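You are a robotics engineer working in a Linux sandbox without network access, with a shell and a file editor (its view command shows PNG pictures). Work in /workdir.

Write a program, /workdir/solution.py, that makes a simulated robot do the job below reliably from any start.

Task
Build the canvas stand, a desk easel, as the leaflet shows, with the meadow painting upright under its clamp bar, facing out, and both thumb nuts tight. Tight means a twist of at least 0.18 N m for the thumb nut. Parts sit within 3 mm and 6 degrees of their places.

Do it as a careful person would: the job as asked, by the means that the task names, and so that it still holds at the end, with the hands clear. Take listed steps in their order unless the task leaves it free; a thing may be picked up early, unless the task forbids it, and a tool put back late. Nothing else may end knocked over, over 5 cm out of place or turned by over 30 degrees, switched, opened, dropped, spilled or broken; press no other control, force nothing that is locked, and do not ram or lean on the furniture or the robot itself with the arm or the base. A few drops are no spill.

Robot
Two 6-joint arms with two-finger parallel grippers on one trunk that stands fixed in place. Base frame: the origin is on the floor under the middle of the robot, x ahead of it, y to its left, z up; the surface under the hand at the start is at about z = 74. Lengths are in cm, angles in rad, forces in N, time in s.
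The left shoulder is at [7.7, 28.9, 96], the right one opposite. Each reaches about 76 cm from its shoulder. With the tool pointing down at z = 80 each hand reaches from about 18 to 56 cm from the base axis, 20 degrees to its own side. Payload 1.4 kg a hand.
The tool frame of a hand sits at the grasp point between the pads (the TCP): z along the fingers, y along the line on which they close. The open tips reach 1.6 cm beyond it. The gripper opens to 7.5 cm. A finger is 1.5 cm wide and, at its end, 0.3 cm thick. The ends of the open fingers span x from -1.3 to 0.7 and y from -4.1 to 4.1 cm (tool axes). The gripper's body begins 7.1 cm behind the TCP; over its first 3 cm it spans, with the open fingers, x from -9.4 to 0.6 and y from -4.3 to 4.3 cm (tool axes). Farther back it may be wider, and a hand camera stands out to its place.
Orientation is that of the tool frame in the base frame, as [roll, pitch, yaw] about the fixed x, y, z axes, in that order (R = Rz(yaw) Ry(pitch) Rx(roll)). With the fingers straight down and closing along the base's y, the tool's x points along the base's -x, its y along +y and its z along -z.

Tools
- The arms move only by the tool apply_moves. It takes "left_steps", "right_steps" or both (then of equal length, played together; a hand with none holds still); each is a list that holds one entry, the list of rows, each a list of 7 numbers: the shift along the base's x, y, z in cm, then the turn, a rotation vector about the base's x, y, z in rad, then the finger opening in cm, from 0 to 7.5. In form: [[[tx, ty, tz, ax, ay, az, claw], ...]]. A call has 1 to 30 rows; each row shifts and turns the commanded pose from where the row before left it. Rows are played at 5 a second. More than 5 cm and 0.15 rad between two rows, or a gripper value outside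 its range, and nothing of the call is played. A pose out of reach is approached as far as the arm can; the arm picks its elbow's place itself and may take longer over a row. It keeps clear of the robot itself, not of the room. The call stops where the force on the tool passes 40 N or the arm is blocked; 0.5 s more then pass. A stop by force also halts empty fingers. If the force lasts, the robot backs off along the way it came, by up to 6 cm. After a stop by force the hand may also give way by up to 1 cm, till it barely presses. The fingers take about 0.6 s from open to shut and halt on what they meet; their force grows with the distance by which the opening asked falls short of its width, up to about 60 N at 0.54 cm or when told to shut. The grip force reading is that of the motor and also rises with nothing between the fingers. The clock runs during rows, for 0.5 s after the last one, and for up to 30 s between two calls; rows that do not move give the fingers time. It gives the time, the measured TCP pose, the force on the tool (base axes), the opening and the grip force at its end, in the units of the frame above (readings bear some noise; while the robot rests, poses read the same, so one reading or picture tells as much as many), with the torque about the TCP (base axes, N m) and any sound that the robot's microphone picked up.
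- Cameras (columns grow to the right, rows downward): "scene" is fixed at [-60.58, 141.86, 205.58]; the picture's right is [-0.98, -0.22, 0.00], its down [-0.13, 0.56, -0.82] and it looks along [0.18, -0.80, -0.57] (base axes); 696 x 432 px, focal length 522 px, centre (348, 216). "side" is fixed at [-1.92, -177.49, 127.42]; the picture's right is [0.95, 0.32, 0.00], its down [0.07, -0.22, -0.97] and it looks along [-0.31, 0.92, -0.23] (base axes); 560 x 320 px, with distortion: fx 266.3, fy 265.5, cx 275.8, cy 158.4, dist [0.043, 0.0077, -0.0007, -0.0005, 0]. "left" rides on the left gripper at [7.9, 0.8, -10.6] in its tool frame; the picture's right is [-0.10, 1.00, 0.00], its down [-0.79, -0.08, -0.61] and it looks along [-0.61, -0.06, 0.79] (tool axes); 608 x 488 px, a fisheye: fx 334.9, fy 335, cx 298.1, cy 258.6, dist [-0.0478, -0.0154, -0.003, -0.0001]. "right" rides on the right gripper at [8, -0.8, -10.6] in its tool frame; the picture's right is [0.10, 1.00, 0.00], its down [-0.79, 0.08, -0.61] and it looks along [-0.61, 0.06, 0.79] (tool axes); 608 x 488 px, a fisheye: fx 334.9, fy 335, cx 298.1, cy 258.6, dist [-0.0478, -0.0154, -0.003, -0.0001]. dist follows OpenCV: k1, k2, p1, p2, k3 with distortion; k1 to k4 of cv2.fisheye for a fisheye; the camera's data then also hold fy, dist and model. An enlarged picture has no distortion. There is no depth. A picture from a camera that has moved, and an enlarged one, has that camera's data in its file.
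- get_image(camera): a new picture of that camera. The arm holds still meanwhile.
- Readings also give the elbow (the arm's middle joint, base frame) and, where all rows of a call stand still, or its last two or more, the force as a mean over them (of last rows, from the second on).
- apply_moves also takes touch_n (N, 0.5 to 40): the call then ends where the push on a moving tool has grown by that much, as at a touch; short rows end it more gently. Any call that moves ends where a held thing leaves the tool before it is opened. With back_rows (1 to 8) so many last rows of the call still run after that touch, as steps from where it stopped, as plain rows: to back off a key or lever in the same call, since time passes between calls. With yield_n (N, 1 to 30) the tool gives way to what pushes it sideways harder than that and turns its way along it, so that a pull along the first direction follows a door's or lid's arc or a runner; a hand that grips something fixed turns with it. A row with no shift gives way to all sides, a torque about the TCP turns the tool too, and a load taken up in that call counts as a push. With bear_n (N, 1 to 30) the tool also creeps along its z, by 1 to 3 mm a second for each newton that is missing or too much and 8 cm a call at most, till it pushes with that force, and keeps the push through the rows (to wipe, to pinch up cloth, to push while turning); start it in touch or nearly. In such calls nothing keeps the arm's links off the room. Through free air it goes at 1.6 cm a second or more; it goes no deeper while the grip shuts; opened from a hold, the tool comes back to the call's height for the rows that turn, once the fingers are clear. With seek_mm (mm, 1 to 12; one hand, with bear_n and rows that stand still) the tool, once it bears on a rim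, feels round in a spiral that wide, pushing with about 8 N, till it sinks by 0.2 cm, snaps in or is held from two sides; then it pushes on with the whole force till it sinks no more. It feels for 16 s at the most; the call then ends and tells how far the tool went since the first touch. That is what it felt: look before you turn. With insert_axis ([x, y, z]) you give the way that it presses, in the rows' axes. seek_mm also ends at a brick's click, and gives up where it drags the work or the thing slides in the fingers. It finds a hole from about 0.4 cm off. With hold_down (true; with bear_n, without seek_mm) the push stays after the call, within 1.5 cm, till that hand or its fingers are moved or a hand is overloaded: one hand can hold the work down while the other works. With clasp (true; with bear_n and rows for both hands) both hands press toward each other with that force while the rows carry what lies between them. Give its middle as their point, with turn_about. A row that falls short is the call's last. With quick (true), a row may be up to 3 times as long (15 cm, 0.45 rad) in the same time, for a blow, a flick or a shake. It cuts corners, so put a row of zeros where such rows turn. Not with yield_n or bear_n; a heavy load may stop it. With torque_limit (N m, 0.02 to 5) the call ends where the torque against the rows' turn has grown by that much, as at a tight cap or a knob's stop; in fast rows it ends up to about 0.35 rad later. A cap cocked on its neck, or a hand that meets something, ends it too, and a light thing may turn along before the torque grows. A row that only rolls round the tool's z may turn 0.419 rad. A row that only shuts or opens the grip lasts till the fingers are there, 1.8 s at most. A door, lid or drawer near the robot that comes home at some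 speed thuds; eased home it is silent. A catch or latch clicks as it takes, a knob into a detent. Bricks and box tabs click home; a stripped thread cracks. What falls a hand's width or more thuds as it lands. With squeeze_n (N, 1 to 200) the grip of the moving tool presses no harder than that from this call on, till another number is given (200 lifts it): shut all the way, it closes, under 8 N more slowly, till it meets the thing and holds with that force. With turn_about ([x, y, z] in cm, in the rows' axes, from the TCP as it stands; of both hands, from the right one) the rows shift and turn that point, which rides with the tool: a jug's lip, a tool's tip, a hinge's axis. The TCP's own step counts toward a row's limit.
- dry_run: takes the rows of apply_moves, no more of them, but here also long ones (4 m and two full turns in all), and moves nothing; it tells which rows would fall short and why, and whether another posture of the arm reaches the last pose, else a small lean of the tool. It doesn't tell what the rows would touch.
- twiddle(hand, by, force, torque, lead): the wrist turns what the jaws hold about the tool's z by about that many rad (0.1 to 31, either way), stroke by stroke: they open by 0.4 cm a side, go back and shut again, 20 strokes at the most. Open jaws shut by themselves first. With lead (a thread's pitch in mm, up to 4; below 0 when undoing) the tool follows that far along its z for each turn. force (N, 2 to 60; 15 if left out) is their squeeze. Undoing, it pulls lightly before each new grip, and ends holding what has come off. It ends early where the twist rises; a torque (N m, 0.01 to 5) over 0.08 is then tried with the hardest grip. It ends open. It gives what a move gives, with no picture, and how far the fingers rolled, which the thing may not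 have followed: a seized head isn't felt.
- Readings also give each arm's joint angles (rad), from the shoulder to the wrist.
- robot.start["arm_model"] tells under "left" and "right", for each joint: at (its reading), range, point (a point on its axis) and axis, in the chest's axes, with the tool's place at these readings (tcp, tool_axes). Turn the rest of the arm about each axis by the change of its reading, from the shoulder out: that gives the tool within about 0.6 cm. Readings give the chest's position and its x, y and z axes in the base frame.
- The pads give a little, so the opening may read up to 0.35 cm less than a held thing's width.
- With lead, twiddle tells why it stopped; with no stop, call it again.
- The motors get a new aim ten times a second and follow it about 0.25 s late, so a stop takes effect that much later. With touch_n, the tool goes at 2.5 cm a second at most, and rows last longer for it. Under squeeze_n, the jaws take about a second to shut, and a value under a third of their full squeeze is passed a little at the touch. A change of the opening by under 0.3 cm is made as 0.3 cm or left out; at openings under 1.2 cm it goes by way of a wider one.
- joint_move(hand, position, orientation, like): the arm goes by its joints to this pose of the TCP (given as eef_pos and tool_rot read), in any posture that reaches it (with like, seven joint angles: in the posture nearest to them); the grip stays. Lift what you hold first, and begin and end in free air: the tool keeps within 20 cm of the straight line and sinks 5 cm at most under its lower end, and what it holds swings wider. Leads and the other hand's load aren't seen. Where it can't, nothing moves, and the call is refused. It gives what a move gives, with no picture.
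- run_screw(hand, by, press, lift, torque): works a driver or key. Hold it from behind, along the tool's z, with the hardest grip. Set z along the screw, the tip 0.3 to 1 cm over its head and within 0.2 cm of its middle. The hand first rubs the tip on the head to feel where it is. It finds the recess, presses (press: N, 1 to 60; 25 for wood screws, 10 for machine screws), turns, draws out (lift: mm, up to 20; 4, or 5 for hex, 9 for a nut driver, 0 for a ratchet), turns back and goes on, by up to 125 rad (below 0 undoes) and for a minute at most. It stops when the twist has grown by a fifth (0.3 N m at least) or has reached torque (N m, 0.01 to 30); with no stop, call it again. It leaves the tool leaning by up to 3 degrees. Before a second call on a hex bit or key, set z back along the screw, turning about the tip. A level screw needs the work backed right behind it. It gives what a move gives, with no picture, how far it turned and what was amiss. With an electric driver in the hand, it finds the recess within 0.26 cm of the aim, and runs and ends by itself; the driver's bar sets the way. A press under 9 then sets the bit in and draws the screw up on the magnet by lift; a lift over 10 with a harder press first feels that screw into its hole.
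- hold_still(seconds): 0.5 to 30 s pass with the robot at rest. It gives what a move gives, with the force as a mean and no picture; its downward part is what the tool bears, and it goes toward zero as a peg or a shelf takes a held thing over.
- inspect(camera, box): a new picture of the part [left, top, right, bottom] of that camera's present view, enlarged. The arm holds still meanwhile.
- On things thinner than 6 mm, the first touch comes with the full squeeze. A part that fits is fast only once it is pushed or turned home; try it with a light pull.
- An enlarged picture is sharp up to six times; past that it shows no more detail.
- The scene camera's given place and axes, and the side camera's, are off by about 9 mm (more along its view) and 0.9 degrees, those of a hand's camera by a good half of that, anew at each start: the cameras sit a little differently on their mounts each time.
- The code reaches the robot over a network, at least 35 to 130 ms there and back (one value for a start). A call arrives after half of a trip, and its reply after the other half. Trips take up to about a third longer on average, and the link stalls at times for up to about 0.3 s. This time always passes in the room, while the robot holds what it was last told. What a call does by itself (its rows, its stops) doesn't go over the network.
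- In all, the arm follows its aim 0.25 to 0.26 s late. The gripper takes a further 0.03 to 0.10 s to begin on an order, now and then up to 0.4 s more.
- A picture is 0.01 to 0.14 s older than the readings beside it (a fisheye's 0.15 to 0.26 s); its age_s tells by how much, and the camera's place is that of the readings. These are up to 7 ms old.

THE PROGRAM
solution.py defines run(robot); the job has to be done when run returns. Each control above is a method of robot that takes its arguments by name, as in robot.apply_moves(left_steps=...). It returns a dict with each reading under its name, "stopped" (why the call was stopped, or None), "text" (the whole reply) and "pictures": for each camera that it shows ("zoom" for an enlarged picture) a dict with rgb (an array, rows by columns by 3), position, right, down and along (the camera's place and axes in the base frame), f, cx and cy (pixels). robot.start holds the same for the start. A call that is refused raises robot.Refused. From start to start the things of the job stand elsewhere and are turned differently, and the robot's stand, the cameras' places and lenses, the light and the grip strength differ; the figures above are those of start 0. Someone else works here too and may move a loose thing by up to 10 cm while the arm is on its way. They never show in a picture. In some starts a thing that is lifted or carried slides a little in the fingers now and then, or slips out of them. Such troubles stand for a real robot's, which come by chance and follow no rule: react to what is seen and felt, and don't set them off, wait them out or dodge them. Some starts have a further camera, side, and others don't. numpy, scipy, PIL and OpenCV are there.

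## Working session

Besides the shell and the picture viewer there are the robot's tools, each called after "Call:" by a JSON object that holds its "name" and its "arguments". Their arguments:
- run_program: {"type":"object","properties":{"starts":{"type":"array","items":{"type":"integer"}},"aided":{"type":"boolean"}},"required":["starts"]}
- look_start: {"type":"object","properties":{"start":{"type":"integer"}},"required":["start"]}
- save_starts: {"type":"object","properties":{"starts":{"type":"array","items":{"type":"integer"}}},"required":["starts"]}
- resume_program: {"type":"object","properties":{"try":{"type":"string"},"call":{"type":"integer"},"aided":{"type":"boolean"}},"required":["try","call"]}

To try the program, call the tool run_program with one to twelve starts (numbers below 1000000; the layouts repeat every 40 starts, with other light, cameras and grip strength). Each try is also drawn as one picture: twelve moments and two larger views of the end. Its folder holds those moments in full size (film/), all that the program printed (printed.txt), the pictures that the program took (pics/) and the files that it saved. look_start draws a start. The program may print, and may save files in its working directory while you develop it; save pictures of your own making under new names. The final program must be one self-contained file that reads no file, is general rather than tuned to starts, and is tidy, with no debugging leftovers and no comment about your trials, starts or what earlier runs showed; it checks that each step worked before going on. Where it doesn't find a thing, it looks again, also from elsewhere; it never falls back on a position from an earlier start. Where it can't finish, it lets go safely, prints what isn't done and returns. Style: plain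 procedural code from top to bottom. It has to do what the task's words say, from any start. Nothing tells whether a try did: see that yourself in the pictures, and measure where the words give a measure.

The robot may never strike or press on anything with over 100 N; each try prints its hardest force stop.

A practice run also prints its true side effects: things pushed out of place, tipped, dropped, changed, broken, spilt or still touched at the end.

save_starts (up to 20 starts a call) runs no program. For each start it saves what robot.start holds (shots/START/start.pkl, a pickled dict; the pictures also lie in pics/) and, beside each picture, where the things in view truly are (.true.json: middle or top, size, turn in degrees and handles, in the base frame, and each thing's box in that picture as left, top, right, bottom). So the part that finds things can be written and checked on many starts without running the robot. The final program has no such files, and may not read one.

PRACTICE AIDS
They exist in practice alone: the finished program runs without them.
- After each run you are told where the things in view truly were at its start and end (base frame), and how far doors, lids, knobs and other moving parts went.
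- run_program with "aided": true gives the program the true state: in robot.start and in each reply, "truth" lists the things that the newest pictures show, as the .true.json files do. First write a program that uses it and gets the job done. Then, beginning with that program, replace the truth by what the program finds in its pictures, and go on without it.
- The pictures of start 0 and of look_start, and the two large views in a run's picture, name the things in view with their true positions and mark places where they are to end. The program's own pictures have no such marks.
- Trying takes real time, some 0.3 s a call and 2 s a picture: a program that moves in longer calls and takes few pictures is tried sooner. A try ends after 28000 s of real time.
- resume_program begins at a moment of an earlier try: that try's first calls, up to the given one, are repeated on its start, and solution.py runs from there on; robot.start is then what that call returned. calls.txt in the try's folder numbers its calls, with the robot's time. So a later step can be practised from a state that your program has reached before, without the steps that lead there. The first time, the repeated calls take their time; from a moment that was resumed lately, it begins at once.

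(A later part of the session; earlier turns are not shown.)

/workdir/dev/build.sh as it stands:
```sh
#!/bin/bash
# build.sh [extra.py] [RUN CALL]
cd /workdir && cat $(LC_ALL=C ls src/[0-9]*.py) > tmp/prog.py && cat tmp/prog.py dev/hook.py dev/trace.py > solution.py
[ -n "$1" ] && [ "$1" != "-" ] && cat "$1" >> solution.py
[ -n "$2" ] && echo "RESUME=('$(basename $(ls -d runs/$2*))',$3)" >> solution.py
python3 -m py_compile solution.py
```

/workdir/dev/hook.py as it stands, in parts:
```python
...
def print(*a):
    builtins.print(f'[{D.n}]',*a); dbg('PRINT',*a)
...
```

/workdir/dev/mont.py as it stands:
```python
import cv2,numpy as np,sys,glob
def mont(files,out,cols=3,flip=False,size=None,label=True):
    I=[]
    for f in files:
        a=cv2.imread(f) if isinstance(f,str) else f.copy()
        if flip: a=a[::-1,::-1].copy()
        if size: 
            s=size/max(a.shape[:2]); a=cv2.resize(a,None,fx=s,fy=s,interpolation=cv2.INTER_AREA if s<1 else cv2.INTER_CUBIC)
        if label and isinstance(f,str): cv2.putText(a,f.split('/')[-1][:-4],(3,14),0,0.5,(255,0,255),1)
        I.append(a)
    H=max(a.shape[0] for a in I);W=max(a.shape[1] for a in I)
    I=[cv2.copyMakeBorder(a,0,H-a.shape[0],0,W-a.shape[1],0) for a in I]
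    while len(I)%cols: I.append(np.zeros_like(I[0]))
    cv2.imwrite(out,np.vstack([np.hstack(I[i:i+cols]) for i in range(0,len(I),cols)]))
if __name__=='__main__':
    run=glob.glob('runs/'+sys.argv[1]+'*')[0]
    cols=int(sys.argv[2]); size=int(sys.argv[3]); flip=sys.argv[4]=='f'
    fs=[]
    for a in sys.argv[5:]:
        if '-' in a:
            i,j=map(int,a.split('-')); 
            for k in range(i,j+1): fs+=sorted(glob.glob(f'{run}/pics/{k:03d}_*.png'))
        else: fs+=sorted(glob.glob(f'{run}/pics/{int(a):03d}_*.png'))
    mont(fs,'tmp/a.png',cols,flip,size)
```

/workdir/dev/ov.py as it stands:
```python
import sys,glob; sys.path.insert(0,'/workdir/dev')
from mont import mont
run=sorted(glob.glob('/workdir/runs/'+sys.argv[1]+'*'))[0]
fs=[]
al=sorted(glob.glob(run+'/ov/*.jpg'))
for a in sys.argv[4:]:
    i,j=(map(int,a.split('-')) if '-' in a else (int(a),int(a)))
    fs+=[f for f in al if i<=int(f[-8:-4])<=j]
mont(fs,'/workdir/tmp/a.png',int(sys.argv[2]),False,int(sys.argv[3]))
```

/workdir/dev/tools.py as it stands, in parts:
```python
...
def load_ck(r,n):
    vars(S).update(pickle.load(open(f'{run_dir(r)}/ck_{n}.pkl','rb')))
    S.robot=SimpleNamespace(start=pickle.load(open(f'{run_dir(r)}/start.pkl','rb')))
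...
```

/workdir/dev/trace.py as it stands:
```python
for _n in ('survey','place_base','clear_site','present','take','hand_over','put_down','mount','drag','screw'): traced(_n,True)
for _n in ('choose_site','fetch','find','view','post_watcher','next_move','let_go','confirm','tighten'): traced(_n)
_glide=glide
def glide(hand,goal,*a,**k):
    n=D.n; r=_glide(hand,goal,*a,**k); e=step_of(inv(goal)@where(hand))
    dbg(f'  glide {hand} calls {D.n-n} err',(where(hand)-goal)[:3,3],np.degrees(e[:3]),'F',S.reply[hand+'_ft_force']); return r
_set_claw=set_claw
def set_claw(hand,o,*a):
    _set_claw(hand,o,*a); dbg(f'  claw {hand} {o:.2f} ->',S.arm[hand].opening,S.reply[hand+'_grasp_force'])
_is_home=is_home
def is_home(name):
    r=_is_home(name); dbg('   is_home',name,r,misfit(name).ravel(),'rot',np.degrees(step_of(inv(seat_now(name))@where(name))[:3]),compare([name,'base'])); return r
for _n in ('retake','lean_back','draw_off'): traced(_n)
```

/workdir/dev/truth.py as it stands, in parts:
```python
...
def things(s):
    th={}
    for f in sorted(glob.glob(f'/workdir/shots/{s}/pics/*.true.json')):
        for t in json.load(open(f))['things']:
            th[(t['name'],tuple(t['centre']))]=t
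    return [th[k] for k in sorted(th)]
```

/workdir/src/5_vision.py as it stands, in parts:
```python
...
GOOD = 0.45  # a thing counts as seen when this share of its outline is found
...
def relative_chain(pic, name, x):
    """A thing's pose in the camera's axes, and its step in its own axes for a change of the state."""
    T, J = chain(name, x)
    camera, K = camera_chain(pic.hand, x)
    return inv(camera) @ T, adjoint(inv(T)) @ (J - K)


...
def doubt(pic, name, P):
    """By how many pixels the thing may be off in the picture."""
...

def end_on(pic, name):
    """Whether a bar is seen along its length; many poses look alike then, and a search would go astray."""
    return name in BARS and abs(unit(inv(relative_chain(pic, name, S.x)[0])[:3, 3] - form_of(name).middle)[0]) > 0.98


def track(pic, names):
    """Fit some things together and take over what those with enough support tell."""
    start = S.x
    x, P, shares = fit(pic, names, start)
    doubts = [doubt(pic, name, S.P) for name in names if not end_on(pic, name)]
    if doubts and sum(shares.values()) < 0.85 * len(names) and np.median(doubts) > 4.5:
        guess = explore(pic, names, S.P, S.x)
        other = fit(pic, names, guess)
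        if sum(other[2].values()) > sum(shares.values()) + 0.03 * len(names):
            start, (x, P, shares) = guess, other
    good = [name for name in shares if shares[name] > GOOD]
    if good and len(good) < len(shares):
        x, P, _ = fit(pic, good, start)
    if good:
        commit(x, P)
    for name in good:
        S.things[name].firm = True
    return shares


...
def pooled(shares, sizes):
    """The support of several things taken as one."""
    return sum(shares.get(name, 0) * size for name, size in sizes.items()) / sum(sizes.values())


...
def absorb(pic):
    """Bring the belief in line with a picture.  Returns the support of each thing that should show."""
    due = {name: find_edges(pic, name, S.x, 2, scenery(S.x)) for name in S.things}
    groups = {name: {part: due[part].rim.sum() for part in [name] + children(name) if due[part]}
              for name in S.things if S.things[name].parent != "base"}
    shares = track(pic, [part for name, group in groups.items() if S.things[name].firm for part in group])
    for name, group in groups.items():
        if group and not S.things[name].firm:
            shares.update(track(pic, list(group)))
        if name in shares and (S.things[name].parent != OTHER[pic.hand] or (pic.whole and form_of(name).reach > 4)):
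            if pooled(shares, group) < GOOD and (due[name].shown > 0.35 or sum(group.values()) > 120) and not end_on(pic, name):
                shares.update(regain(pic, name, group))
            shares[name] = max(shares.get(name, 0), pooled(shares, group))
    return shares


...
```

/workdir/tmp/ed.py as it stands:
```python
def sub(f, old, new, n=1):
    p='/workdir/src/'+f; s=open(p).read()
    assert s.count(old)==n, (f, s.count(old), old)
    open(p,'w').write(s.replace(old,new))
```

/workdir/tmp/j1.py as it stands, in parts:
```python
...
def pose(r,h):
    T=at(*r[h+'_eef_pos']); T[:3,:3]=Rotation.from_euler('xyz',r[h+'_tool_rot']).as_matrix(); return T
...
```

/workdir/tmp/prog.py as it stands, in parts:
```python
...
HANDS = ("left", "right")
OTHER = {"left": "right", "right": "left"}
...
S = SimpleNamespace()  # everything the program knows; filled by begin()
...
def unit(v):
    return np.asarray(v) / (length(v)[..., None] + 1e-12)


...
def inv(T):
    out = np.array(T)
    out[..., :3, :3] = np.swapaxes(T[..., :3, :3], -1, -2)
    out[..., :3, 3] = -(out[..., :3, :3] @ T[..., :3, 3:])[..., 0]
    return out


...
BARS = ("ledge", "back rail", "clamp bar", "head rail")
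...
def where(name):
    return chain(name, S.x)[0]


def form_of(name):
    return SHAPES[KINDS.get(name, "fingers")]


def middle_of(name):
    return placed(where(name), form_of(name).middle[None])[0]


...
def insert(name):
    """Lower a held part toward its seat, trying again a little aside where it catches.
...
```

```bash
cd /workdir; cat tmp/o1.txt tmp/o2.txt | sed 's/start//; s/old //; s/new //' | paste - - - | head -70
```

```text
78 202 ledge oth 0.981 0.77/0.35 0.95/0.35	78 204 ledge oth 0.995 0.59/0.24 0.95/0.24	78 210 ledge own 0.997 0.71/1.55 0.74/0.25
78 213 ledge own 0.997 0.77/0.13 0.77/0.13	78 216 ledge oth 0.999 0.10/0.11 0.13/0.11	78 220 ledge oth 0.997 0.17/0.30 0.30/0.30
78 227 ledge oth 0.997 0.45/0.66 0.21/0.19	78 230 ledge own 0.997 0.58/0.40 0.71/0.35	78 236 ledge own 0.998 0.65/0.03 0.67/0.03
78 240 ledge own 0.998 0.88/0.59 0.75/0.20	78 251 ledge own 0.995 0.90/0.72 0.65/0.06	78 256 ledge own 0.995 0.16/0.03 0.52/0.07
78 262 ledge own 0.995 0.91/0.72 0.68/0.10	78 268 ledge own 0.995 0.83/0.50 0.33/0.02	78 278 ledge own 0.995 0.85/0.67 0.62/0.06
78 284 ledge own 0.996 0.12/0.03 0.34/0.03	78 290 ledge own 0.997 0.12/0.01 0.39/0.01	78 300 ledge own 0.997 0.14/0.03 0.33/0.03
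78 303 ledge oth 0.970 0.33/0.10 0.33/0.10	78 305 ledge oth 0.968 0.67/0.50 0.67/0.50	78 306 ledge own 0.998 0.87/1.05 0.36/0.03
78 312 ledge own 0.995 0.78/0.68 0.41/0.01	78 325 ledge own 0.996 0.87/0.61 0.33/0.11	78 331 ledge own 0.996 0.90/0.01 0.90/0.01
78 337 ledge own 0.995 0.88/0.80 0.58/0.30	78 349 ledge own 0.996 0.79/0.04 0.79/0.04	78 355 ledge own 0.996 0.77/0.03 0.80/0.03
78 361 ledge own 0.996 0.81/0.01 0.85/0.01	78 371 ledge own 0.996 0.79/0.05 0.82/0.05	78 374 ledge own 0.996 0.81/0.01 0.81/0.01
78 379 ledge oth 0.999 0.33/0.10 0.38/0.10	78 383 ledge oth 0.998 0.46/0.34 0.55/0.35	78 390 ledge oth 0.999 0.46/0.52 0.54/0.11
78 393 ledge own 0.996 0.70/0.53 0.69/0.33	78 396 ledge oth 0.999 0.37/0.15 0.53/0.23	78 399 ledge oth 0.998 0.15/0.05 0.25/0.05
78 405 ledge oth 0.999 0.55/1.34 0.53/0.48	78 408 ledge own 0.998 0.57/0.58 0.73/0.57	78 411 ledge oth 0.989 0.55/0.21 0.61/0.20
78 413 ledge oth 0.990 0.66/1.04 0.29/0.07	78 414 ledge own 0.999 0.70/0.42 0.66/0.56	78 418 ledge own 0.999 0.58/0.04 0.69/0.01
78 428 ledge own 0.999 0.62/0.04 0.64/0.04	78 434 ledge own 0.999 0.68/0.11 0.42/0.08	78 440 ledge own 0.999 0.61/0.01 0.68/0.01
78 456 ledge own 0.999 0.58/0.05 0.76/0.05	78 462 ledge own 0.999 0.53/0.05 0.79/0.07	78 468 ledge own 0.999 0.55/0.01 0.78/0.01
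78 490 ledge own 0.999 0.62/0.05 0.86/0.05	78 518 back rail oth 0.989 0.85/0.24 0.92/0.25	78 520 back rail oth 0.975 0.90/0.22 0.93/0.22
78 527 back rail own 0.968 0.88/0.12 0.92/0.12	78 530 back rail own 0.969 0.79/0.06 0.79/0.06	78 536 back rail own 0.969 0.79/0.03 0.82/0.04
78 540 back rail own 0.968 0.82/0.01 0.84/0.01	78 560 back rail own 0.968 0.60/0.01 0.65/0.02	78 640 clamp bar oth 0.988 0.75/0.10 0.84/0.10
78 642 clamp bar oth 0.983 0.80/0.12 0.86/0.11	78 686 head rail oth 0.996 0.75/0.11 0.92/0.11	78 688 head rail oth 0.995 0.82/0.05 0.88/0.05
71 229 ledge oth 0.999 0.68/0.11 0.89/0.12	71 231 ledge oth 0.996 0.58/0.08 0.91/0.08	71 236 ledge own 0.994 0.57/0.22 0.83/0.22
71 239 ledge own 0.994 0.63/0.06 0.83/0.05	71 245 ledge own 0.994 0.59/0.03 0.82/0.03	71 249 ledge own 0.994 0.65/0.02 0.82/0.02
71 273 ledge own 0.994 0.89/0.06 0.91/0.06	71 307 back rail oth 0.961 0.93/0.14 0.93/0.14	71 484 head rail own 0.980 0.80/0.07 0.90/0.08
71 486 head rail own 0.979 0.91/0.05 0.91/0.05	71 492 head rail own 0.979 0.69/0.04 0.76/0.04	71 498 head rail own 0.980 0.72/0.01 0.76/0.01
71 514 head rail own 0.982 0.77/0.04 0.73/0.04	72 186 ledge oth 0.999 0.78/0.12 0.79/0.11	72 189 ledge oth 0.996 0.81/0.05 0.90/0.05
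72 195 ledge own 0.995 0.82/2.01 0.84/0.13	72 198 ledge own 0.996 0.92/0.16 0.92/0.16	72 204 ledge own 0.995 0.78/0.09 0.82/0.09
72 208 ledge own 0.994 0.80/0.02 0.88/0.02	72 225 ledge own 0.994 0.92/0.06 0.91/0.06	72 231 ledge own 0.994 0.76/0.03 0.76/0.03
72 237 ledge own 0.994 0.79/0.01 0.81/0.01	72 253 ledge own 0.995 0.89/0.05 0.89/0.05	72 375 clamp bar oth 0.977 0.82/0.15 0.86/0.15
72 377 clamp bar oth 0.978 0.45/0.11 0.62/0.12	72 419 head rail oth 0.979 0.77/0.12 0.87/0.13	72 421 head rail oth 0.989 0.85/0.05 0.93/0.04
73 196 ledge own 0.981 0.73/0.09 0.93/0.08	73 198 ledge own 0.982 0.90/0.04 0.93/0.04	73 201 ledge oth 1.000 0.87/0.25 0.87/0.25
73 204 ledge oth 0.997 0.69/0.21 0.77/0.23	73 209 ledge own 0.996 0.74/0.26 0.83/0.23	73 212 ledge own 0.997 0.70/0.06 0.78/0.04
73 218 ledge own 0.997 0.67/0.10 0.69/0.10	73 222 ledge own 0.997 0.68/0.02 0.74/0.02	73 241 ledge own 0.996 0.74/0.04 0.78/0.03
73 247 ledge own 0.997 0.77/0.05 0.78/0.05	73 253 ledge own 0.996 0.80/0.04 0.80/0.05	73 269 ledge own 0.996 0.78/0.06 0.89/0.07
73 282 back rail own 0.990 0.86/2.32 0.83/0.11	73 285 back rail own 0.999 0.91/0.02 0.91/0.02	73 291 back rail own 0.991 0.78/0.07 0.80/0.07
73 295 back rail own 0.990 0.73/0.01 0.73/0.01	73 308 back rail own 0.989 0.76/0.06 0.76/0.06	73 314 back rail own 0.990 0.75/0.03 0.75/0.04
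73 320 back rail own 0.990 0.79/0.02 0.76/0.02	73 336 back rail own 0.990 0.81/0.06 0.88/0.06	73 411 clamp bar oth 0.974 0.42/0.12 0.79/0.17
73 413 clamp bar oth 0.983 0.34/0.07 0.80/0.08	74 232 ledge oth 0.999 0.90/1.20 0.40/0.17	74 236 ledge oth 0.994 0.92/0.43 0.12/0.33
74 242 ledge own 0.991 0.68/0.16 0.86/0.16	74 245 ledge own 0.992 0.54/0.01 0.81/0.03	74 251 ledge own 0.991 0.47/0.03 0.85/0.02
74 255 ledge own 0.991 0.51/0.02 0.81/0.02	74 279 ledge own 0.991 0.80/0.06 0.82/0.06	74 302 back rail own 0.994 0.94/1.84 0.83/0.06
74 305 back rail own 0.998 0.92/0.04 0.94/0.04	74 311 back rail own 0.994 0.68/0.28 0.90/0.16	74 315 back rail own 0.995 0.80/0.27 0.80/0.17
74 329 back rail own 0.994 0.44/0.10 0.87/0.09	74 342 back rail own 0.995 0.75/0.05 0.91/0.05	74 485 clamp bar own 0.984 0.35/0.00 0.80/0.04
74 489 clamp bar own 0.984 0.58/0.05 0.88/0.05	74 495 clamp bar own 0.986 0.49/0.01 0.89/0.01	74 499 clamp bar own 0.985 0.48/0.01 0.90/0.01
74 516 clamp bar own 0.985 0.67/0.01 0.81/0.01	74 532 head rail own 0.988 0.68/0.04 0.76/0.04	74 535 head rail own 0.987 0.06/0.00 0.86/0.06
74 541 head rail own 0.988 0.74/1.77 0.75/0.07	74 546 head rail own 0.998 0.70/0.01 0.87/0.01	74 552 head rail own 0.988 0.74/1.77 0.88/0.08
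74 561 head rail own 0.988 0.93/1.62 0.75/0.19	74 568 head rail own 0.990 0.78/1.50 0.86/0.07	74 578 head rail own 0.990 0.77/1.41 0.84/0.14
76 246 ledge oth 0.999 0.81/0.19 0.83/0.19	76 249 ledge oth 0.998 0.71/0.02 0.79/0.02	76 255 ledge own 0.998 0.85/0.19 0.85/0.21
76 258 ledge own 0.998 0.61/0.20 0.89/0.17	76 264 ledge own 0.998 0.74/0.09 0.87/0.09	76 268 ledge own 0.998 0.71/0.02 0.86/0.02
76 287 ledge own 0.998 0.84/0.04 0.84/0.04	76 293 ledge own 0.998 0.85/0.08 0.89/0.08	76 299 ledge own 0.998 0.82/0.00 0.85/0.01
76 315 ledge own 0.998 0.83/0.06 0.85/0.06	76 328 back rail own 0.987 0.84/0.14 0.86/0.15	76 331 back rail own 0.987 0.83/0.05 0.85/0.04
76 337 back rail own 0.987 0.85/0.02 0.86/0.02	76 341 back rail own 0.987 0.83/0.03 0.84/0.03	76 360 back rail own 0.986 0.84/0.11 0.89/0.11
76 520 clamp bar own 0.986 0.73/0.13 0.87/0.13	76 524 clamp bar own 0.986 0.83/0.03 0.83/0.03	76 530 clamp bar own 0.985 0.79/0.02 0.83/0.02
76 534 clamp bar own 0.985 0.78/0.02 0.87/0.02	76 550 clamp bar own 0.985 0.83/0.05 0.84/0.05	76 571 head rail own 0.983 0.74/0.11 0.84/0.11
76 574 head rail own 0.982 0.67/0.10 0.80/0.09	76 607 head rail oth 0.992 0.36/0.02 0.67/0.04	76 613 head rail oth 0.976 0.14/0.22 0.61/0.21
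76 628 head rail oth 0.986 0.50/0.08 0.81/0.08	77 456 ledge oth 0.999 0.53/0.08 0.79/0.08	77 458 ledge oth 0.997 0.96/0.40 0.74/0.13
77 463 ledge own 0.996 0.33/0.00 0.43/0.00	77 466 ledge own 0.996 0.73/1.83 0.52/0.59	77 472 ledge own 0.993 0.56/0.09 0.66/0.10
77 476 ledge own 0.993 0.61/0.07 0.71/0.07	77 485 ledge own 0.993 0.60/0.06 0.66/0.06	77 491 ledge own 0.993 0.60/0.07 0.69/0.07
77 497 ledge own 0.993 0.57/0.02 0.65/0.02	77 510 ledge own 0.994 0.64/0.07 0.72/0.07	77 516 ledge own 0.994 0.72/0.07 0.79/0.07
77 522 ledge own 0.994 0.75/0.01 0.80/0.01	77 538 ledge own 0.994 0.69/0.04 0.74/0.04	77 550 ledge own 0.994 0.80/0.02 0.82/0.02
77 556 ledge own 0.995 0.73/0.04 0.74/0.04	77 562 ledge own 0.995 0.76/0.01 0.78/0.01	77 579 ledge own 0.994 0.88/0.11 0.91/0.11
77 607 back rail oth 0.999 0.67/0.34 0.67/0.34	77 609 back rail oth 0.996 0.56/0.05 0.56/0.05	77 712 clamp bar oth 0.974 0.45/0.16 0.82/0.17
77 714 clamp bar oth 0.983 0.40/0.01 0.94/0.06	77 753 head rail oth 0.990 0.92/0.15 0.93/0.15	77 755 head rail oth 0.986 0.66/0.05 0.72/0.05
79 242 ledge own 0.988 0.53/0.10 0.97/0.10	79 247 ledge own 0.988 0.95/0.04 0.95/0.03	79 253 ledge own 0.987 0.91/0.01 0.94/0.01
79 257 ledge own 0.987 0.89/0.01 0.91/0.01	79 281 ledge own 0.988 0.68/0.09 0.75/0.08	79 295 back rail own 0.984 0.85/0.10 0.90/0.10
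79 298 back rail own 0.986 0.88/0.05 0.87/0.04	79 304 back rail own 0.985 0.82/0.01 0.85/0.01	79 308 back rail own 0.985 0.76/0.01 0.77/0.01
79 326 back rail own 0.985 0.57/0.09 0.75/0.09	79 402 clamp bar oth 0.996 0.59/0.22 0.96/0.22	79 404 clamp bar oth 0.995 0.76/0.14 0.94/0.13
79 424 clamp bar oth 0.984 0.40/0.17 0.89/0.17	79 426 clamp bar oth 0.983 0.35/0.03 0.85/0.06	79 465 head rail oth 0.984 0.88/0.07 0.85/0.08
79 467 head rail oth 0.992 0.81/0.04 0.82/0.04	98 367 ledge oth 1.000 0.66/0.10 0.87/0.10	98 369 ledge oth 0.996 0.91/0.32 0.54/0.24
98 374 ledge own 0.994 0.61/2.45 0.73/0.36	98 377 ledge own 0.997 0.82/0.17 0.95/0.17	98 389 ledge own 0.988 0.80/2.96 0.39/0.01
98 395 ledge own 0.988 0.28/0.12 0.29/0.12	98 399 ledge own 0.985 0.32/0.09 0.43/0.09	98 408 ledge own 0.986 0.86/2.96 0.53/0.15
98 414 ledge own 0.986 0.68/3.11 0.41/0.05	98 420 ledge own 0.986 0.82/2.93 0.28/0.14	98 448 ledge oth 0.999 0.52/0.34 0.52/0.34
```

```bash
cd /workdir; cat > tmp/e.py <<'EOF'
import sys; sys.path.insert(0,'tmp')
from ed import sub
sub('5_vision.py','''def end_on(pic, name):
    """Whether a bar is seen along its length; many poses look alike then, and a search would go astray."""
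    return name in BARS and abs(unit(inv(relative_chain(pic, name, S.x)[0])[:3, 3] - form_of(name).middle)[0]) > 0.98
''','''def enough(pic, name):
    """With this much support a thing is not searched for.  Seen along its length, a bar looks alike in many poses;
    a search then finds only its near end, which is of no use to the hand that holds it."""
    sight = unit(inv(relative_chain(pic, name, S.x)[0])[:3, 3] - form_of(name).middle)
    if name in BARS and abs(sight[0]) > 0.98:
        return GOOD if S.things[name].parent == OTHER[pic.hand] else 0
    return 0.85
''')
sub('5_vision.py','''    doubts = [doubt(pic, name, S.P) for name in names if not end_on(pic, name)]
    if doubts and sum(shares.values()) < 0.85 * len(names) and np.median(doubts) > 4.5:
''','''    if sum(shares.values()) < sum(enough(pic, name) for name in names) and np.median([doubt(pic, name, S.P) for name in names]) > 4.5:
''')
sub('5_vision.py','''            if pooled(shares, group) < GOOD and (due[name].shown > 0.35 or sum(group.values()) > 120) and not end_on(pic, name):
''','''            if pooled(shares, group) < min(GOOD, enough(pic, name)) and (due[name].shown > 0.35 or sum(group.values()) > 120):
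''')
EOF
python3 tmp/e.py; bash dev/build.sh; bash dev/fl.sh 037_start74 218 243 150 "ledge"; bash dev/fl.sh 037_start98 1020 1610 150 "nut 2" | grep -v "post_w\|claw\|line_up\|absorb\|glide\|view\|sink" | head -120
```

```text
[ 219  389.1]   glide left calls 3 err [-0.2  -0.03 -0.33] [-0.07  0.38 -0.22] F [4.3, -0.4, -0.7]
[ 220 ; 389.1] absorb left ; ledge=0.85/0.15 0.2s
[ 223  392.4]   glide left calls 3 err [-0.23  0.   -0.29] [0.09 0.45 0.13] F [3.0, 0.5, 0.1]
[ 224  393.9]   claw left 0.00 -> 5.18 58.2
[ 225  396.3]   glide left calls 1 err [ 0.07 -0.12 -0.22] [-0.01 -0.18  0.13] F [2.9, 0.6, -1.8]
[ 226 ; 396.3] absorb left ; ledge=0.93/0.25 0.4s
[ 226  396.3] < take left ledge  18.2s
[ 226  396.3] > hand_over ledge
[ 228 ; 403.1] absorb left ; ledge=0.85/0.37 0.2s
[ 229  404.5]   claw right 7.00 -> 7.0 0.1
[ 232 ; 413.0] absorb right ; ledge=0.90/1.20 0.7s
[ 235  419.0]   glide right calls 3 err [ 0.04 -0.02 -0.39] [-0.18  0.02 -0.28] F [2.2, 4.5, 1.2]
[ 236 ; 419.0] absorb right ; ledge=0.92/0.43 0.6s
[ 238  421.9]   glide right calls 2 err [ 0.02  0.04 -0.1 ] [ 0.01 -0.15 -0.23] F [2.5, 4.6, 0.4]
[ 239  423.4]   claw right 0.00 -> 5.21 58.3
[ 240  424.4]   claw left 6.98 -> 7.0 0.0
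[ 241  426.8]   glide left calls 1 err [ 0.1  -0.1   0.31] [ 0.62  0.2  -0.19] F [1.7, 0.7, -0.9]
[ 242 ; 426.8] absorb right ; ledge=0.68/0.16 0.7s
[ 242  426.8] < hand_over ledge  42.8s
[1020 1682.6] < tighten left nut 1 2.1 0.3363605560379824 18.5s
[1023 1684.8] PRINT The nut 1 is tightened to about 0.34 N m.
[1023 1684.8] < screw nut 1  228.9s
[1023 1684.8] > mount nut 2
[1023 1684.8] > take right nut 2
[1032 1708.9] < take right nut 2  16.9s
[1032 1708.9] > put_down nut 2
[1033 1717.9] STOPPED apply_moves stopped in row 9 (right hand): the held thing left the tool; the commanded pose is now the measured one
[1034 1719.0] < put_down nut 2 TROUBLE the nut 2 left the fingers
[1034 1719.0] < mount nut 2 TROUBLE the nut 2 left the fingers
[1034 1719.0] PRINT Setback: the nut 2 left the fingers.
[1034 1719.0] > mount nut 2
[1046 1744.8] > take right nut 2
[1056 1763.8] < take right nut 2  17.6s
[1056 1763.8] > put_down nut 2
[1061 1777.8] > let_go nut 2 table
[1064 1781.4] < let_go nut 2 table  4.0s
[1064 1781.4] < put_down nut 2  20.5s
[1076 1808.5] > take right nut 2
[1087 1830.7] < take right nut 2  15.3s
[1087 1830.7] > put_down nut 2
[1093 1851.9] > let_go nut 2 table
[1096 1855.3] < let_go nut 2 table  3.8s
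[1096 1855.3] < put_down nut 2  24.2s
[1102 1871.5] > take left nut 2
[1113 1892.7] < take left nut 2  16.0s
[1113 1892.7] > put_down nut 2
[1118 1905.9] > let_go nut 2 table
[1121 1909.3] < let_go nut 2 table  3.9s
[1121 1909.3] < put_down nut 2  19.3s
[1127 1924.2] > take right nut 2
[1139 1954.5] < take right nut 2  20.1s
[1139 1954.5] > put_down nut 2
[1144 1973.1] > let_go nut 2 table
[1147 1976.5] < let_go nut 2 table  4.1s
[1147 1976.5] < put_down nut 2  28.1s
[1153 1989.9] > take left nut 2
[1164 2014.0] < take left nut 2  19.7s
[1164 2014.0] > put_down nut 2
[1170 2027.4] > let_go nut 2 table
[1173 2030.8] < let_go nut 2 table  4.7s
[1173 2030.8] < put_down nut 2  21.5s
[1198 2085.9] > take left nut 2
[1208 2114.3] < take left nut 2  23.6s
[1208 2114.3] > put_down nut 2
[1215 2131.3] > let_go nut 2 table
[1218 2134.8] < let_go nut 2 table  4.6s
[1218 2134.8] < put_down nut 2  26.7s
[1224 2151.7] > take left nut 2
[1236 2183.8] < take left nut 2  25.2s
[1236 2183.8] > put_down nut 2
[1243 2210.1] > let_go nut 2 table
[1246 2213.5] < let_go nut 2 table  4.1s
[1246 2213.5] < put_down nut 2  36.9s
[1246 2213.5] < mount nut 2 TROUBLE no suitable grip was found for the nut 2
[1246 2213.5] PRINT Setback: no suitable grip was found for the nut 2.
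[1246 2213.5] > mount nut 2
[1254 2234.2] > take left nut 2 0
[1263 2247.9] < take left nut 2 0  13.4s
[1289 2288.1] > let_go nut 2 base
[1292 2294.1] < let_go nut 2 base  5.1s
[1292 2294.1] < mount nut 2  104.4s
[1292 2294.1] > screw nut 2
[1590 2860.8] STOPPED apply_moves stopped in row 3 (left hand): the torque grew by the amount asked; the commanded pose is now the measured one
[1596 2866.4] > tighten left nut 2 2.1
[1600 2871.4] < tighten left nut 2 2.1 0.3926769978536955 12.0s
[1603 2873.8] PRINT The nut 2 is tightened to about 0.39 N m.
[1603 2873.8] < screw nut 2  793.1s
[1603 2873.8] > mount cup
[1603 2873.8] > take left cup 46
```

```bash
cd /workdir; python3 dev/ov.py 037_start74 3 500 225 229 232 236 242 245
```

```text
(no output)
```

View /workdir/tmp/a.png

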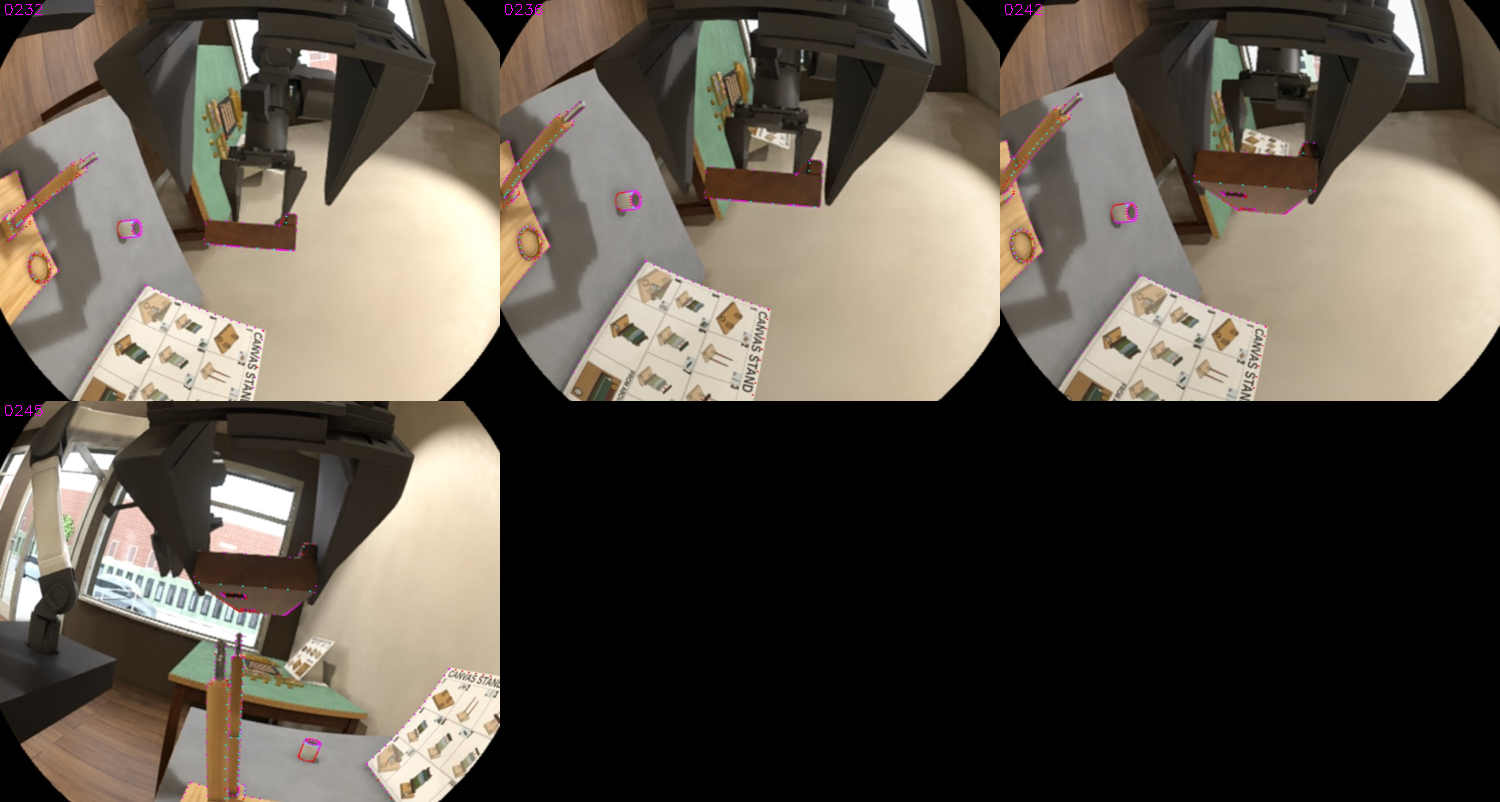

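```bash
cd /workdir; awk '{ if (match($0,/^\[ *[0-9]+/)) n=substr($0,2,RLENGTH-1)+0; if (n>=1034 && n<=1256) print }' runs/037_start98/dbg.txt | grep "discover nut\|> take\|> put_down" | cut -c1-120; cat > tmp/n1.py <<'EOF'
import sys,pickle; sys.path.insert(0,'/workdir/dev')
from tools import *
r=sys.argv[1]; name=sys.argv[2]
for n in map(int,sys.argv[3:]):
    try: load_ck(r,n)
    except Exception as e: print(n,e); continue
    T=where(name); h=S.things[name].parent
    print(n,h,middle_of(name).round(1),'axis',T[:3,2].round(2),*(['tool z',where(h)[:3,2].round(2),'tool y',where(h)[:3,1].round(2),'nut axis in tool',S.things[name].pose[:3,2].round(2)] if h in HANDS else []))
EOF
python3 tmp/n1.py 037_start98 'nut 2' 1023 1032 1046 1056 1076 1087 1102 1113 1127 1139 1153 1164 1198 1208 1224 1236 1254; sed -n 1,82p src/6b_grips.py
```

```text
[1037 1724.6]   discover nut 2 True [ 0. -0.  1.] nut 2:(-0.5,-0.7,-0.0)
[1040 1730.7]   discover nut 2 False  nut 2:(-0.5,-0.7,-0.0)
[1040 1730.7]   discover nut 2 False  nut 2:(-0.5,-0.7,-0.0)
[1043 1737.8]   discover nut 2 True [ 0.  0. -1.] nut 2:(-0.9,-0.6,0.0)
[1046 1744.8]   discover nut 2 True [ 0.  0. -1.] nut 2:(-0.7,-0.5,0.0)
[1046 1744.8] > take right nut 2
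[1056 1763.8] > put_down nut 2
[1067 1789.0]   discover nut 2 True [-0.  1.  0.] nut 2:(-0.7,-0.5,-0.0)
[1070 1796.6]   discover nut 2 True [ 0.  1. -0.] nut 2:(-1.0,-0.4,-0.0)
[1073 1802.9]   discover nut 2 False  nut 2:(-1.0,-0.4,0.0)
[1076 1808.5]   discover nut 2 True [-0.  1. -0.] nut 2:(-1.0,-0.5,0.0)
[1076 1808.5] > take right nut 2
[1087 1830.7] > put_down nut 2
[1099 1864.5]   discover nut 2 True [ 0.  0. -1.] 
[1102 1871.5]   discover nut 2 True [ 0. -0. -1.] 
[1102 1871.5] > take left nut 2
[1113 1892.7] > put_down nut 2
[1124 1918.2]   discover nut 2 True [-0.  1. -0.] nut 2:(-0.0,-0.5,-0.0)
[1127 1924.2]   discover nut 2 True [0. 1. 0.] nut 2:(-0.1,-0.6,0.0)
[1127 1924.2] > take right nut 2
[1139 1954.5] > put_down nut 2
[1150 1983.7]   discover nut 2 True [-0. -0. -1.] nut 2:(-0.6,-0.5,0.0)
[1153 1989.9]   discover nut 2 True [ 0. -0. -1.] nut 2:(-0.5,-0.5,-0.0)
[1153 1989.9] > take left nut 2
[1164 2014.0] > put_down nut 2
[1177 2038.5]   discover nut 2 True [ 0.  1. -0.] nut 2:(-0.4,-0.3,-0.0)
[1180 2046.2]   discover nut 2 True [-0.  1.  0.] nut 2:(-0.4,-0.7,-0.0)
[1183 2052.4]   discover nut 2 False  nut 2:(-0.4,-0.7,-0.0)
[1186 2057.3]   discover nut 2 True [0. 0. 1.] nut 2:(-0.3,0.0,-0.6)
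[1189 2063.5]   discover nut 2 True [-0.  1. -0.] nut 2:(-0.3,-0.7,-0.0)
[1192 2068.3]   discover nut 2 True [-0.  1.  0.] nut 2:(-0.4,-0.4,0.0)
[1195 2079.1]   discover nut 2 True [-0.  1.  0.] nut 2:(-0.5,-0.7,-0.0)
[1198 2085.9]   discover nut 2 False  nut 2:(-0.5,-0.7,0.0)
[1198 2085.9] > take left nut 2
[1208 2114.3] > put_down nut 2
[1221 2143.3]   discover nut 2 True [0. 1. 0.] nut 2:(-0.5,-0.7,-0.0)
[1224 2151.7]   discover nut 2 True [-0.  1.  0.] nut 2:(-0.5,-0.6,-0.0)
[1224 2151.7] > take left nut 2
[1236 2183.8] > put_down nut 2
[1250 2223.3]   discover nut 2 True [0. 0. 1.] nut 2:(-0.4,-0.4,0.0)
[1254 2234.2]   discover nut 2 True [ 0. -0.  1.] nut 2:(-0.4,-0.4,0.0)
[1254 2234.2] > take left nut 2 0
1023 table [ 27.7 -26.4  74.7] axis [0. 0. 1.]
1032 right [ 27.8 -26.5  79.2] axis [0.   0.01 1.  ] tool z [ 0. -0. -1.] tool y [-0.62  0.78 -0.  ] nut axis in tool [-0.01  0.   -1.  ]
1046 table [ 24.4 -19.6  74.7] axis [-0.  0. -1.]
1056 right [ 24.6 -19.6  78.9] axis [ 0.01 -0.17 -0.99] tool z [ 0.02  0.64 -0.77] tool y [-1.    0.03 -0.01] nut axis in tool [ 0.76 -0.    0.65]
1076 table [ 34.7 -24.5  75.3] axis [ 0.76 -0.65 -0.  ]
1087 right [ 34.9 -24.6  79.3] axis [ 0.76 -0.64  0.09] tool z [-0.37  0.32 -0.87] tool y [0.65 0.76 0.  ] nut axis in tool [-0.82  0.01 -0.57]
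1102 table [30.1  4.7 74.7] axis [-0.  0. -1.]
1113 left [30.   4.6 78.9] axis [ 0.01  0.12 -0.99] tool z [-0.07 -0.74 -0.67] tool y [ 1.   -0.09 -0.01] nut axis in tool [0.82 0.01 0.58]
1127 table [38.3  3.9 75.3] axis [-0.97 -0.23  0.  ]
1139 right [38.3  4.  79.4] axis [-0.97 -0.23  0.02] tool z [ 0.74  0.18 -0.65] tool y [-0.24  0.97 -0.  ] nut axis in tool [ 0.63  0.   -0.77]
1153 table [32.3 -0.8 74.7] axis [ 0.  0. -1.]
1164 left [32.2 -0.9 78.9] axis [ 0.    0.1  -0.99] tool z [-0.03 -0.74 -0.67] tool y [ 1.   -0.03 -0.  ] nut axis in tool [0.81 0.   0.59]
1198 table [35.4  4.2 75.3] axis [0.43 0.9  0.  ]
1208 left [35.4  4.4 79.6] axis [0.44 0.9  0.  ] tool z [-0.  0. -1.] tool y [ 0.9  -0.44 -0.  ] nut axis in tool [1. 0. 0.]
1224 table [40.5 -0.1 75.3] axis [-0.87 -0.49  0.  ]
1236 left [40.5 -0.1 79.5] axis [-0.87 -0.49  0.05] tool z [ 0.66  0.38 -0.64] tool y [-0.49  0.87  0.01] nut axis in tool [ 0.6  0.  -0.8]
1254 table [30.6 40.5 74.7] axis [ 0. -0.  1.]
# ------------------------------------------------------------------------------------ grips

HAND_GAP = 2.5
PLAY, RELEASE = 1.8, 1.2  # the fingers open this much wider than a thing, to take it and to leave it
SQUEEZE = {"nut": 30, "cup": 15, "painting": 30}
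ALL_ROUND = np.arange(24) * PI / 12
FROM_ABOVE = PI + np.arange(8) * PI / 18


def grips_across(axis, width, anchors, angles=ALL_ROUND, aside=PAD[0]):
    """Tool poses that close along one axis of a thing, with the pads' tips at the anchors."""
    k, angle, spin = grid(range(len(anchors[0])), angles, (0, PI))
    across = (turn(2, -PI / 2), EYE, turn(0, PI / 2))[axis]
    poses = at(*np.array(anchors)[:, k]) @ across @ turn(1, angle) @ turn(2, spin) @ at(-aside, 0, -PAD[2])
    return poses, np.full(len(poses), float(width))


def with_raised(form, poses, width):
    """Adds the same grips raised as far as the table demands, for each way the thing can lie."""
    T = np.array(form.lies)[:, None] @ poses
    height = placed(T, gripper_points(width + PLAY))[..., 2] - (BALL_RADII + BALL_SLACK - FLOOR_CREDIT)[:len(HAND_BALLS)]
    lift = TABLE_Z + 0.45 - height.min(-1)
    keep = (np.abs(T[..., 2, 1]) < 0.1) & (lift > 0.05) & (lift < 1.3)
    raised = inv(np.array(form.lies))[:, None] @ at(z=lift) @ T
    return np.concatenate([poses, raised[keep]]), np.r_[width, np.broadcast_to(width, keep.shape)[keep]]


def grip_set(kind, weight, *groups):
    """All grips of a thing that give the pads enough hold, each with a cost for its weakness."""
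    form, squeeze = SHAPES[kind], SQUEEZE.get(kind, 55)
    poses, width = with_raised(form, *(np.concatenate(parts) for parts in zip(*groups)))
    x, z = grid(np.arange(-1.1, 0.6, 0.2), np.arange(-1.1, 1.6, 0.2))
    pad = np.stack([x, 0 * x, z], -1)
    touch = np.ones((len(poses), len(pad)), bool)
    for side in (-1, 1):
        points = placed(poses @ at(y=side * (width / 2 - 0.15)), pad)
        touch &= depth_to(form.poses, form.half, form.corner, points).min(-2) < 0
    count = touch.sum(1) + 1e-9
    centre = touch @ pad / count[:, None]
    radius = (touch * length(pad - centre[:, None])).sum(1) / count + 1e-3
    lever = length((placed(inv(poses), form.middle[None])[:, 0] - centre) * (1, 0, 1))
    cost = 10 / count + weight * lever / (radius * squeeze)
    palm = gap_to(form, EYE, placed(poses, gripper_points(np.minimum(width + PLAY, 7.5))), HAND_BALLS[:, 3])
    keep = (count > (9 if kind == "nut" else 15)) & (cost < 1.8) & (palm > 0.6)
    return SimpleNamespace(pose=poses[keep], width=width[keep], cost=cost[keep], least=0.35,
                           number=np.arange(keep.sum()))


def bar_grips(kind, weight, places):
    form = SHAPES[kind]
    (_, wide, thick), (_, y, z) = 2 * form.half[0], form.poses[0][:3, 3]
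    return grip_set(kind, weight, grips_across(1, wide, grid(places, [y], [z])), grips_across(2, thick, grid(places, [y], [z])))


def all_grips():
    socket_tops = placed(RISE, np.array([[-6, 0, -2.2], [6, 0, -2.2]])).T
    return {
        "base": grip_set("base", 4, grips_across(0, 3.6, socket_tops)),
        "upright": grip_set("upright", 0.25, grips_across(0, 2.0, grid([0], [0], (6, 8, 10.5))),
                            grips_across(0, 1.4, grid([0], [0], (14, 19))), grips_across(1, 1.2, grid([0], [0], (8, 15)))),
        "ledge": bar_grips("ledge", 1.0, (-8.8, -7.8, -4, 0, 4, 7.8, 8.8)),
        "back rail": bar_grips("back rail", 0.45, (0, 3.5, 5.5, 6.7)),
        "clamp bar": bar_grips("clamp bar", 0.8, (-6.7, -4, 0, 4, 6.7)),
        "head rail": bar_grips("head rail", 0.3, (0, 3.5, 6.7)),
        "nut": grip_set("nut", 0.3, grips_across(1, 2.6, grid([0], [0], [1.1]), FROM_ABOVE, 0),
                        grips_across(1, 2.6, grid([0], [0], [0.9]), np.radians([0, 40, 48, 90, 138]), 0)),
        "cup": grip_set("cup", 0.3, grips_across(1, 3.7, grid([0], [0], (2.1, 3)), ALL_ROUND[:13])),
        "painting": grip_set("painting", 0.8, grips_across(1, 1.6, grid((-7, -3, 0, 3, 7), [0], (10.9, 11.7))),
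                             grips_across(1, 1.6, grid((-7.5, 7.5), [0], (5.5, 8.5))), grips_across(1, 1.6, grid((-4, 4), [0], [1.6]))),
    }


GRIPS = all_grips()


def few(grips, extra, count=None):
    """A varied handful of the cheapest grips, with an extra cost added."""
    cost = grips.cost + extra
    k = np.argsort(cost + S.random.uniform(0, 0.6, len(cost)))[:np.isfinite(cost).sum()][:count]
    return SimpleNamespace(pose=grips.pose[k], width=grips.width[k], cost=cost[k], least=grips.least, number=grips.number[k])
```

```bash
cd /workdir; ls; du -sh /workdir; wc -l src/*.py; ls runs | tail -15; cat dev/build.sh
```

```text
__pycache__
dev
pics
runs
shots
solution.py
src
src_032
src_036
start0
tmp
6.5G	/workdir
   129 src/1_geometry.py
   205 src/2_shapes.py
    81 src/3_arms.py
   134 src/4_estimate.py
   430 src/5_vision.py
   141 src/6_planning.py
   213 src/6b_grips.py
   147 src/7_motion.py
   589 src/8_steps.py
   273 src/8b_mount.py
    86 src/8c_screw.py
    66 src/9_main.py
  2494 total
036_start84
036_start85
036_start87
036_start91
036_start98
037_start69
037_start71
037_start72
037_start73
037_start74
037_start76
037_start77
037_start78
037_start79
037_start98
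#!/bin/bash
# build.sh [extra.py] [RUN CALL]
cd /workdir && cat $(LC_ALL=C ls src/[0-9]*.py) > tmp/prog.py && cat tmp/prog.py dev/hook.py dev/trace.py > solution.py
[ -n "$1" ] && [ "$1" != "-" ] && cat "$1" >> solution.py
[ -n "$2" ] && echo "RESUME=('$(basename $(ls -d runs/$2*))',$3)" >> solution.py
python3 -m py_compile solution.py
```

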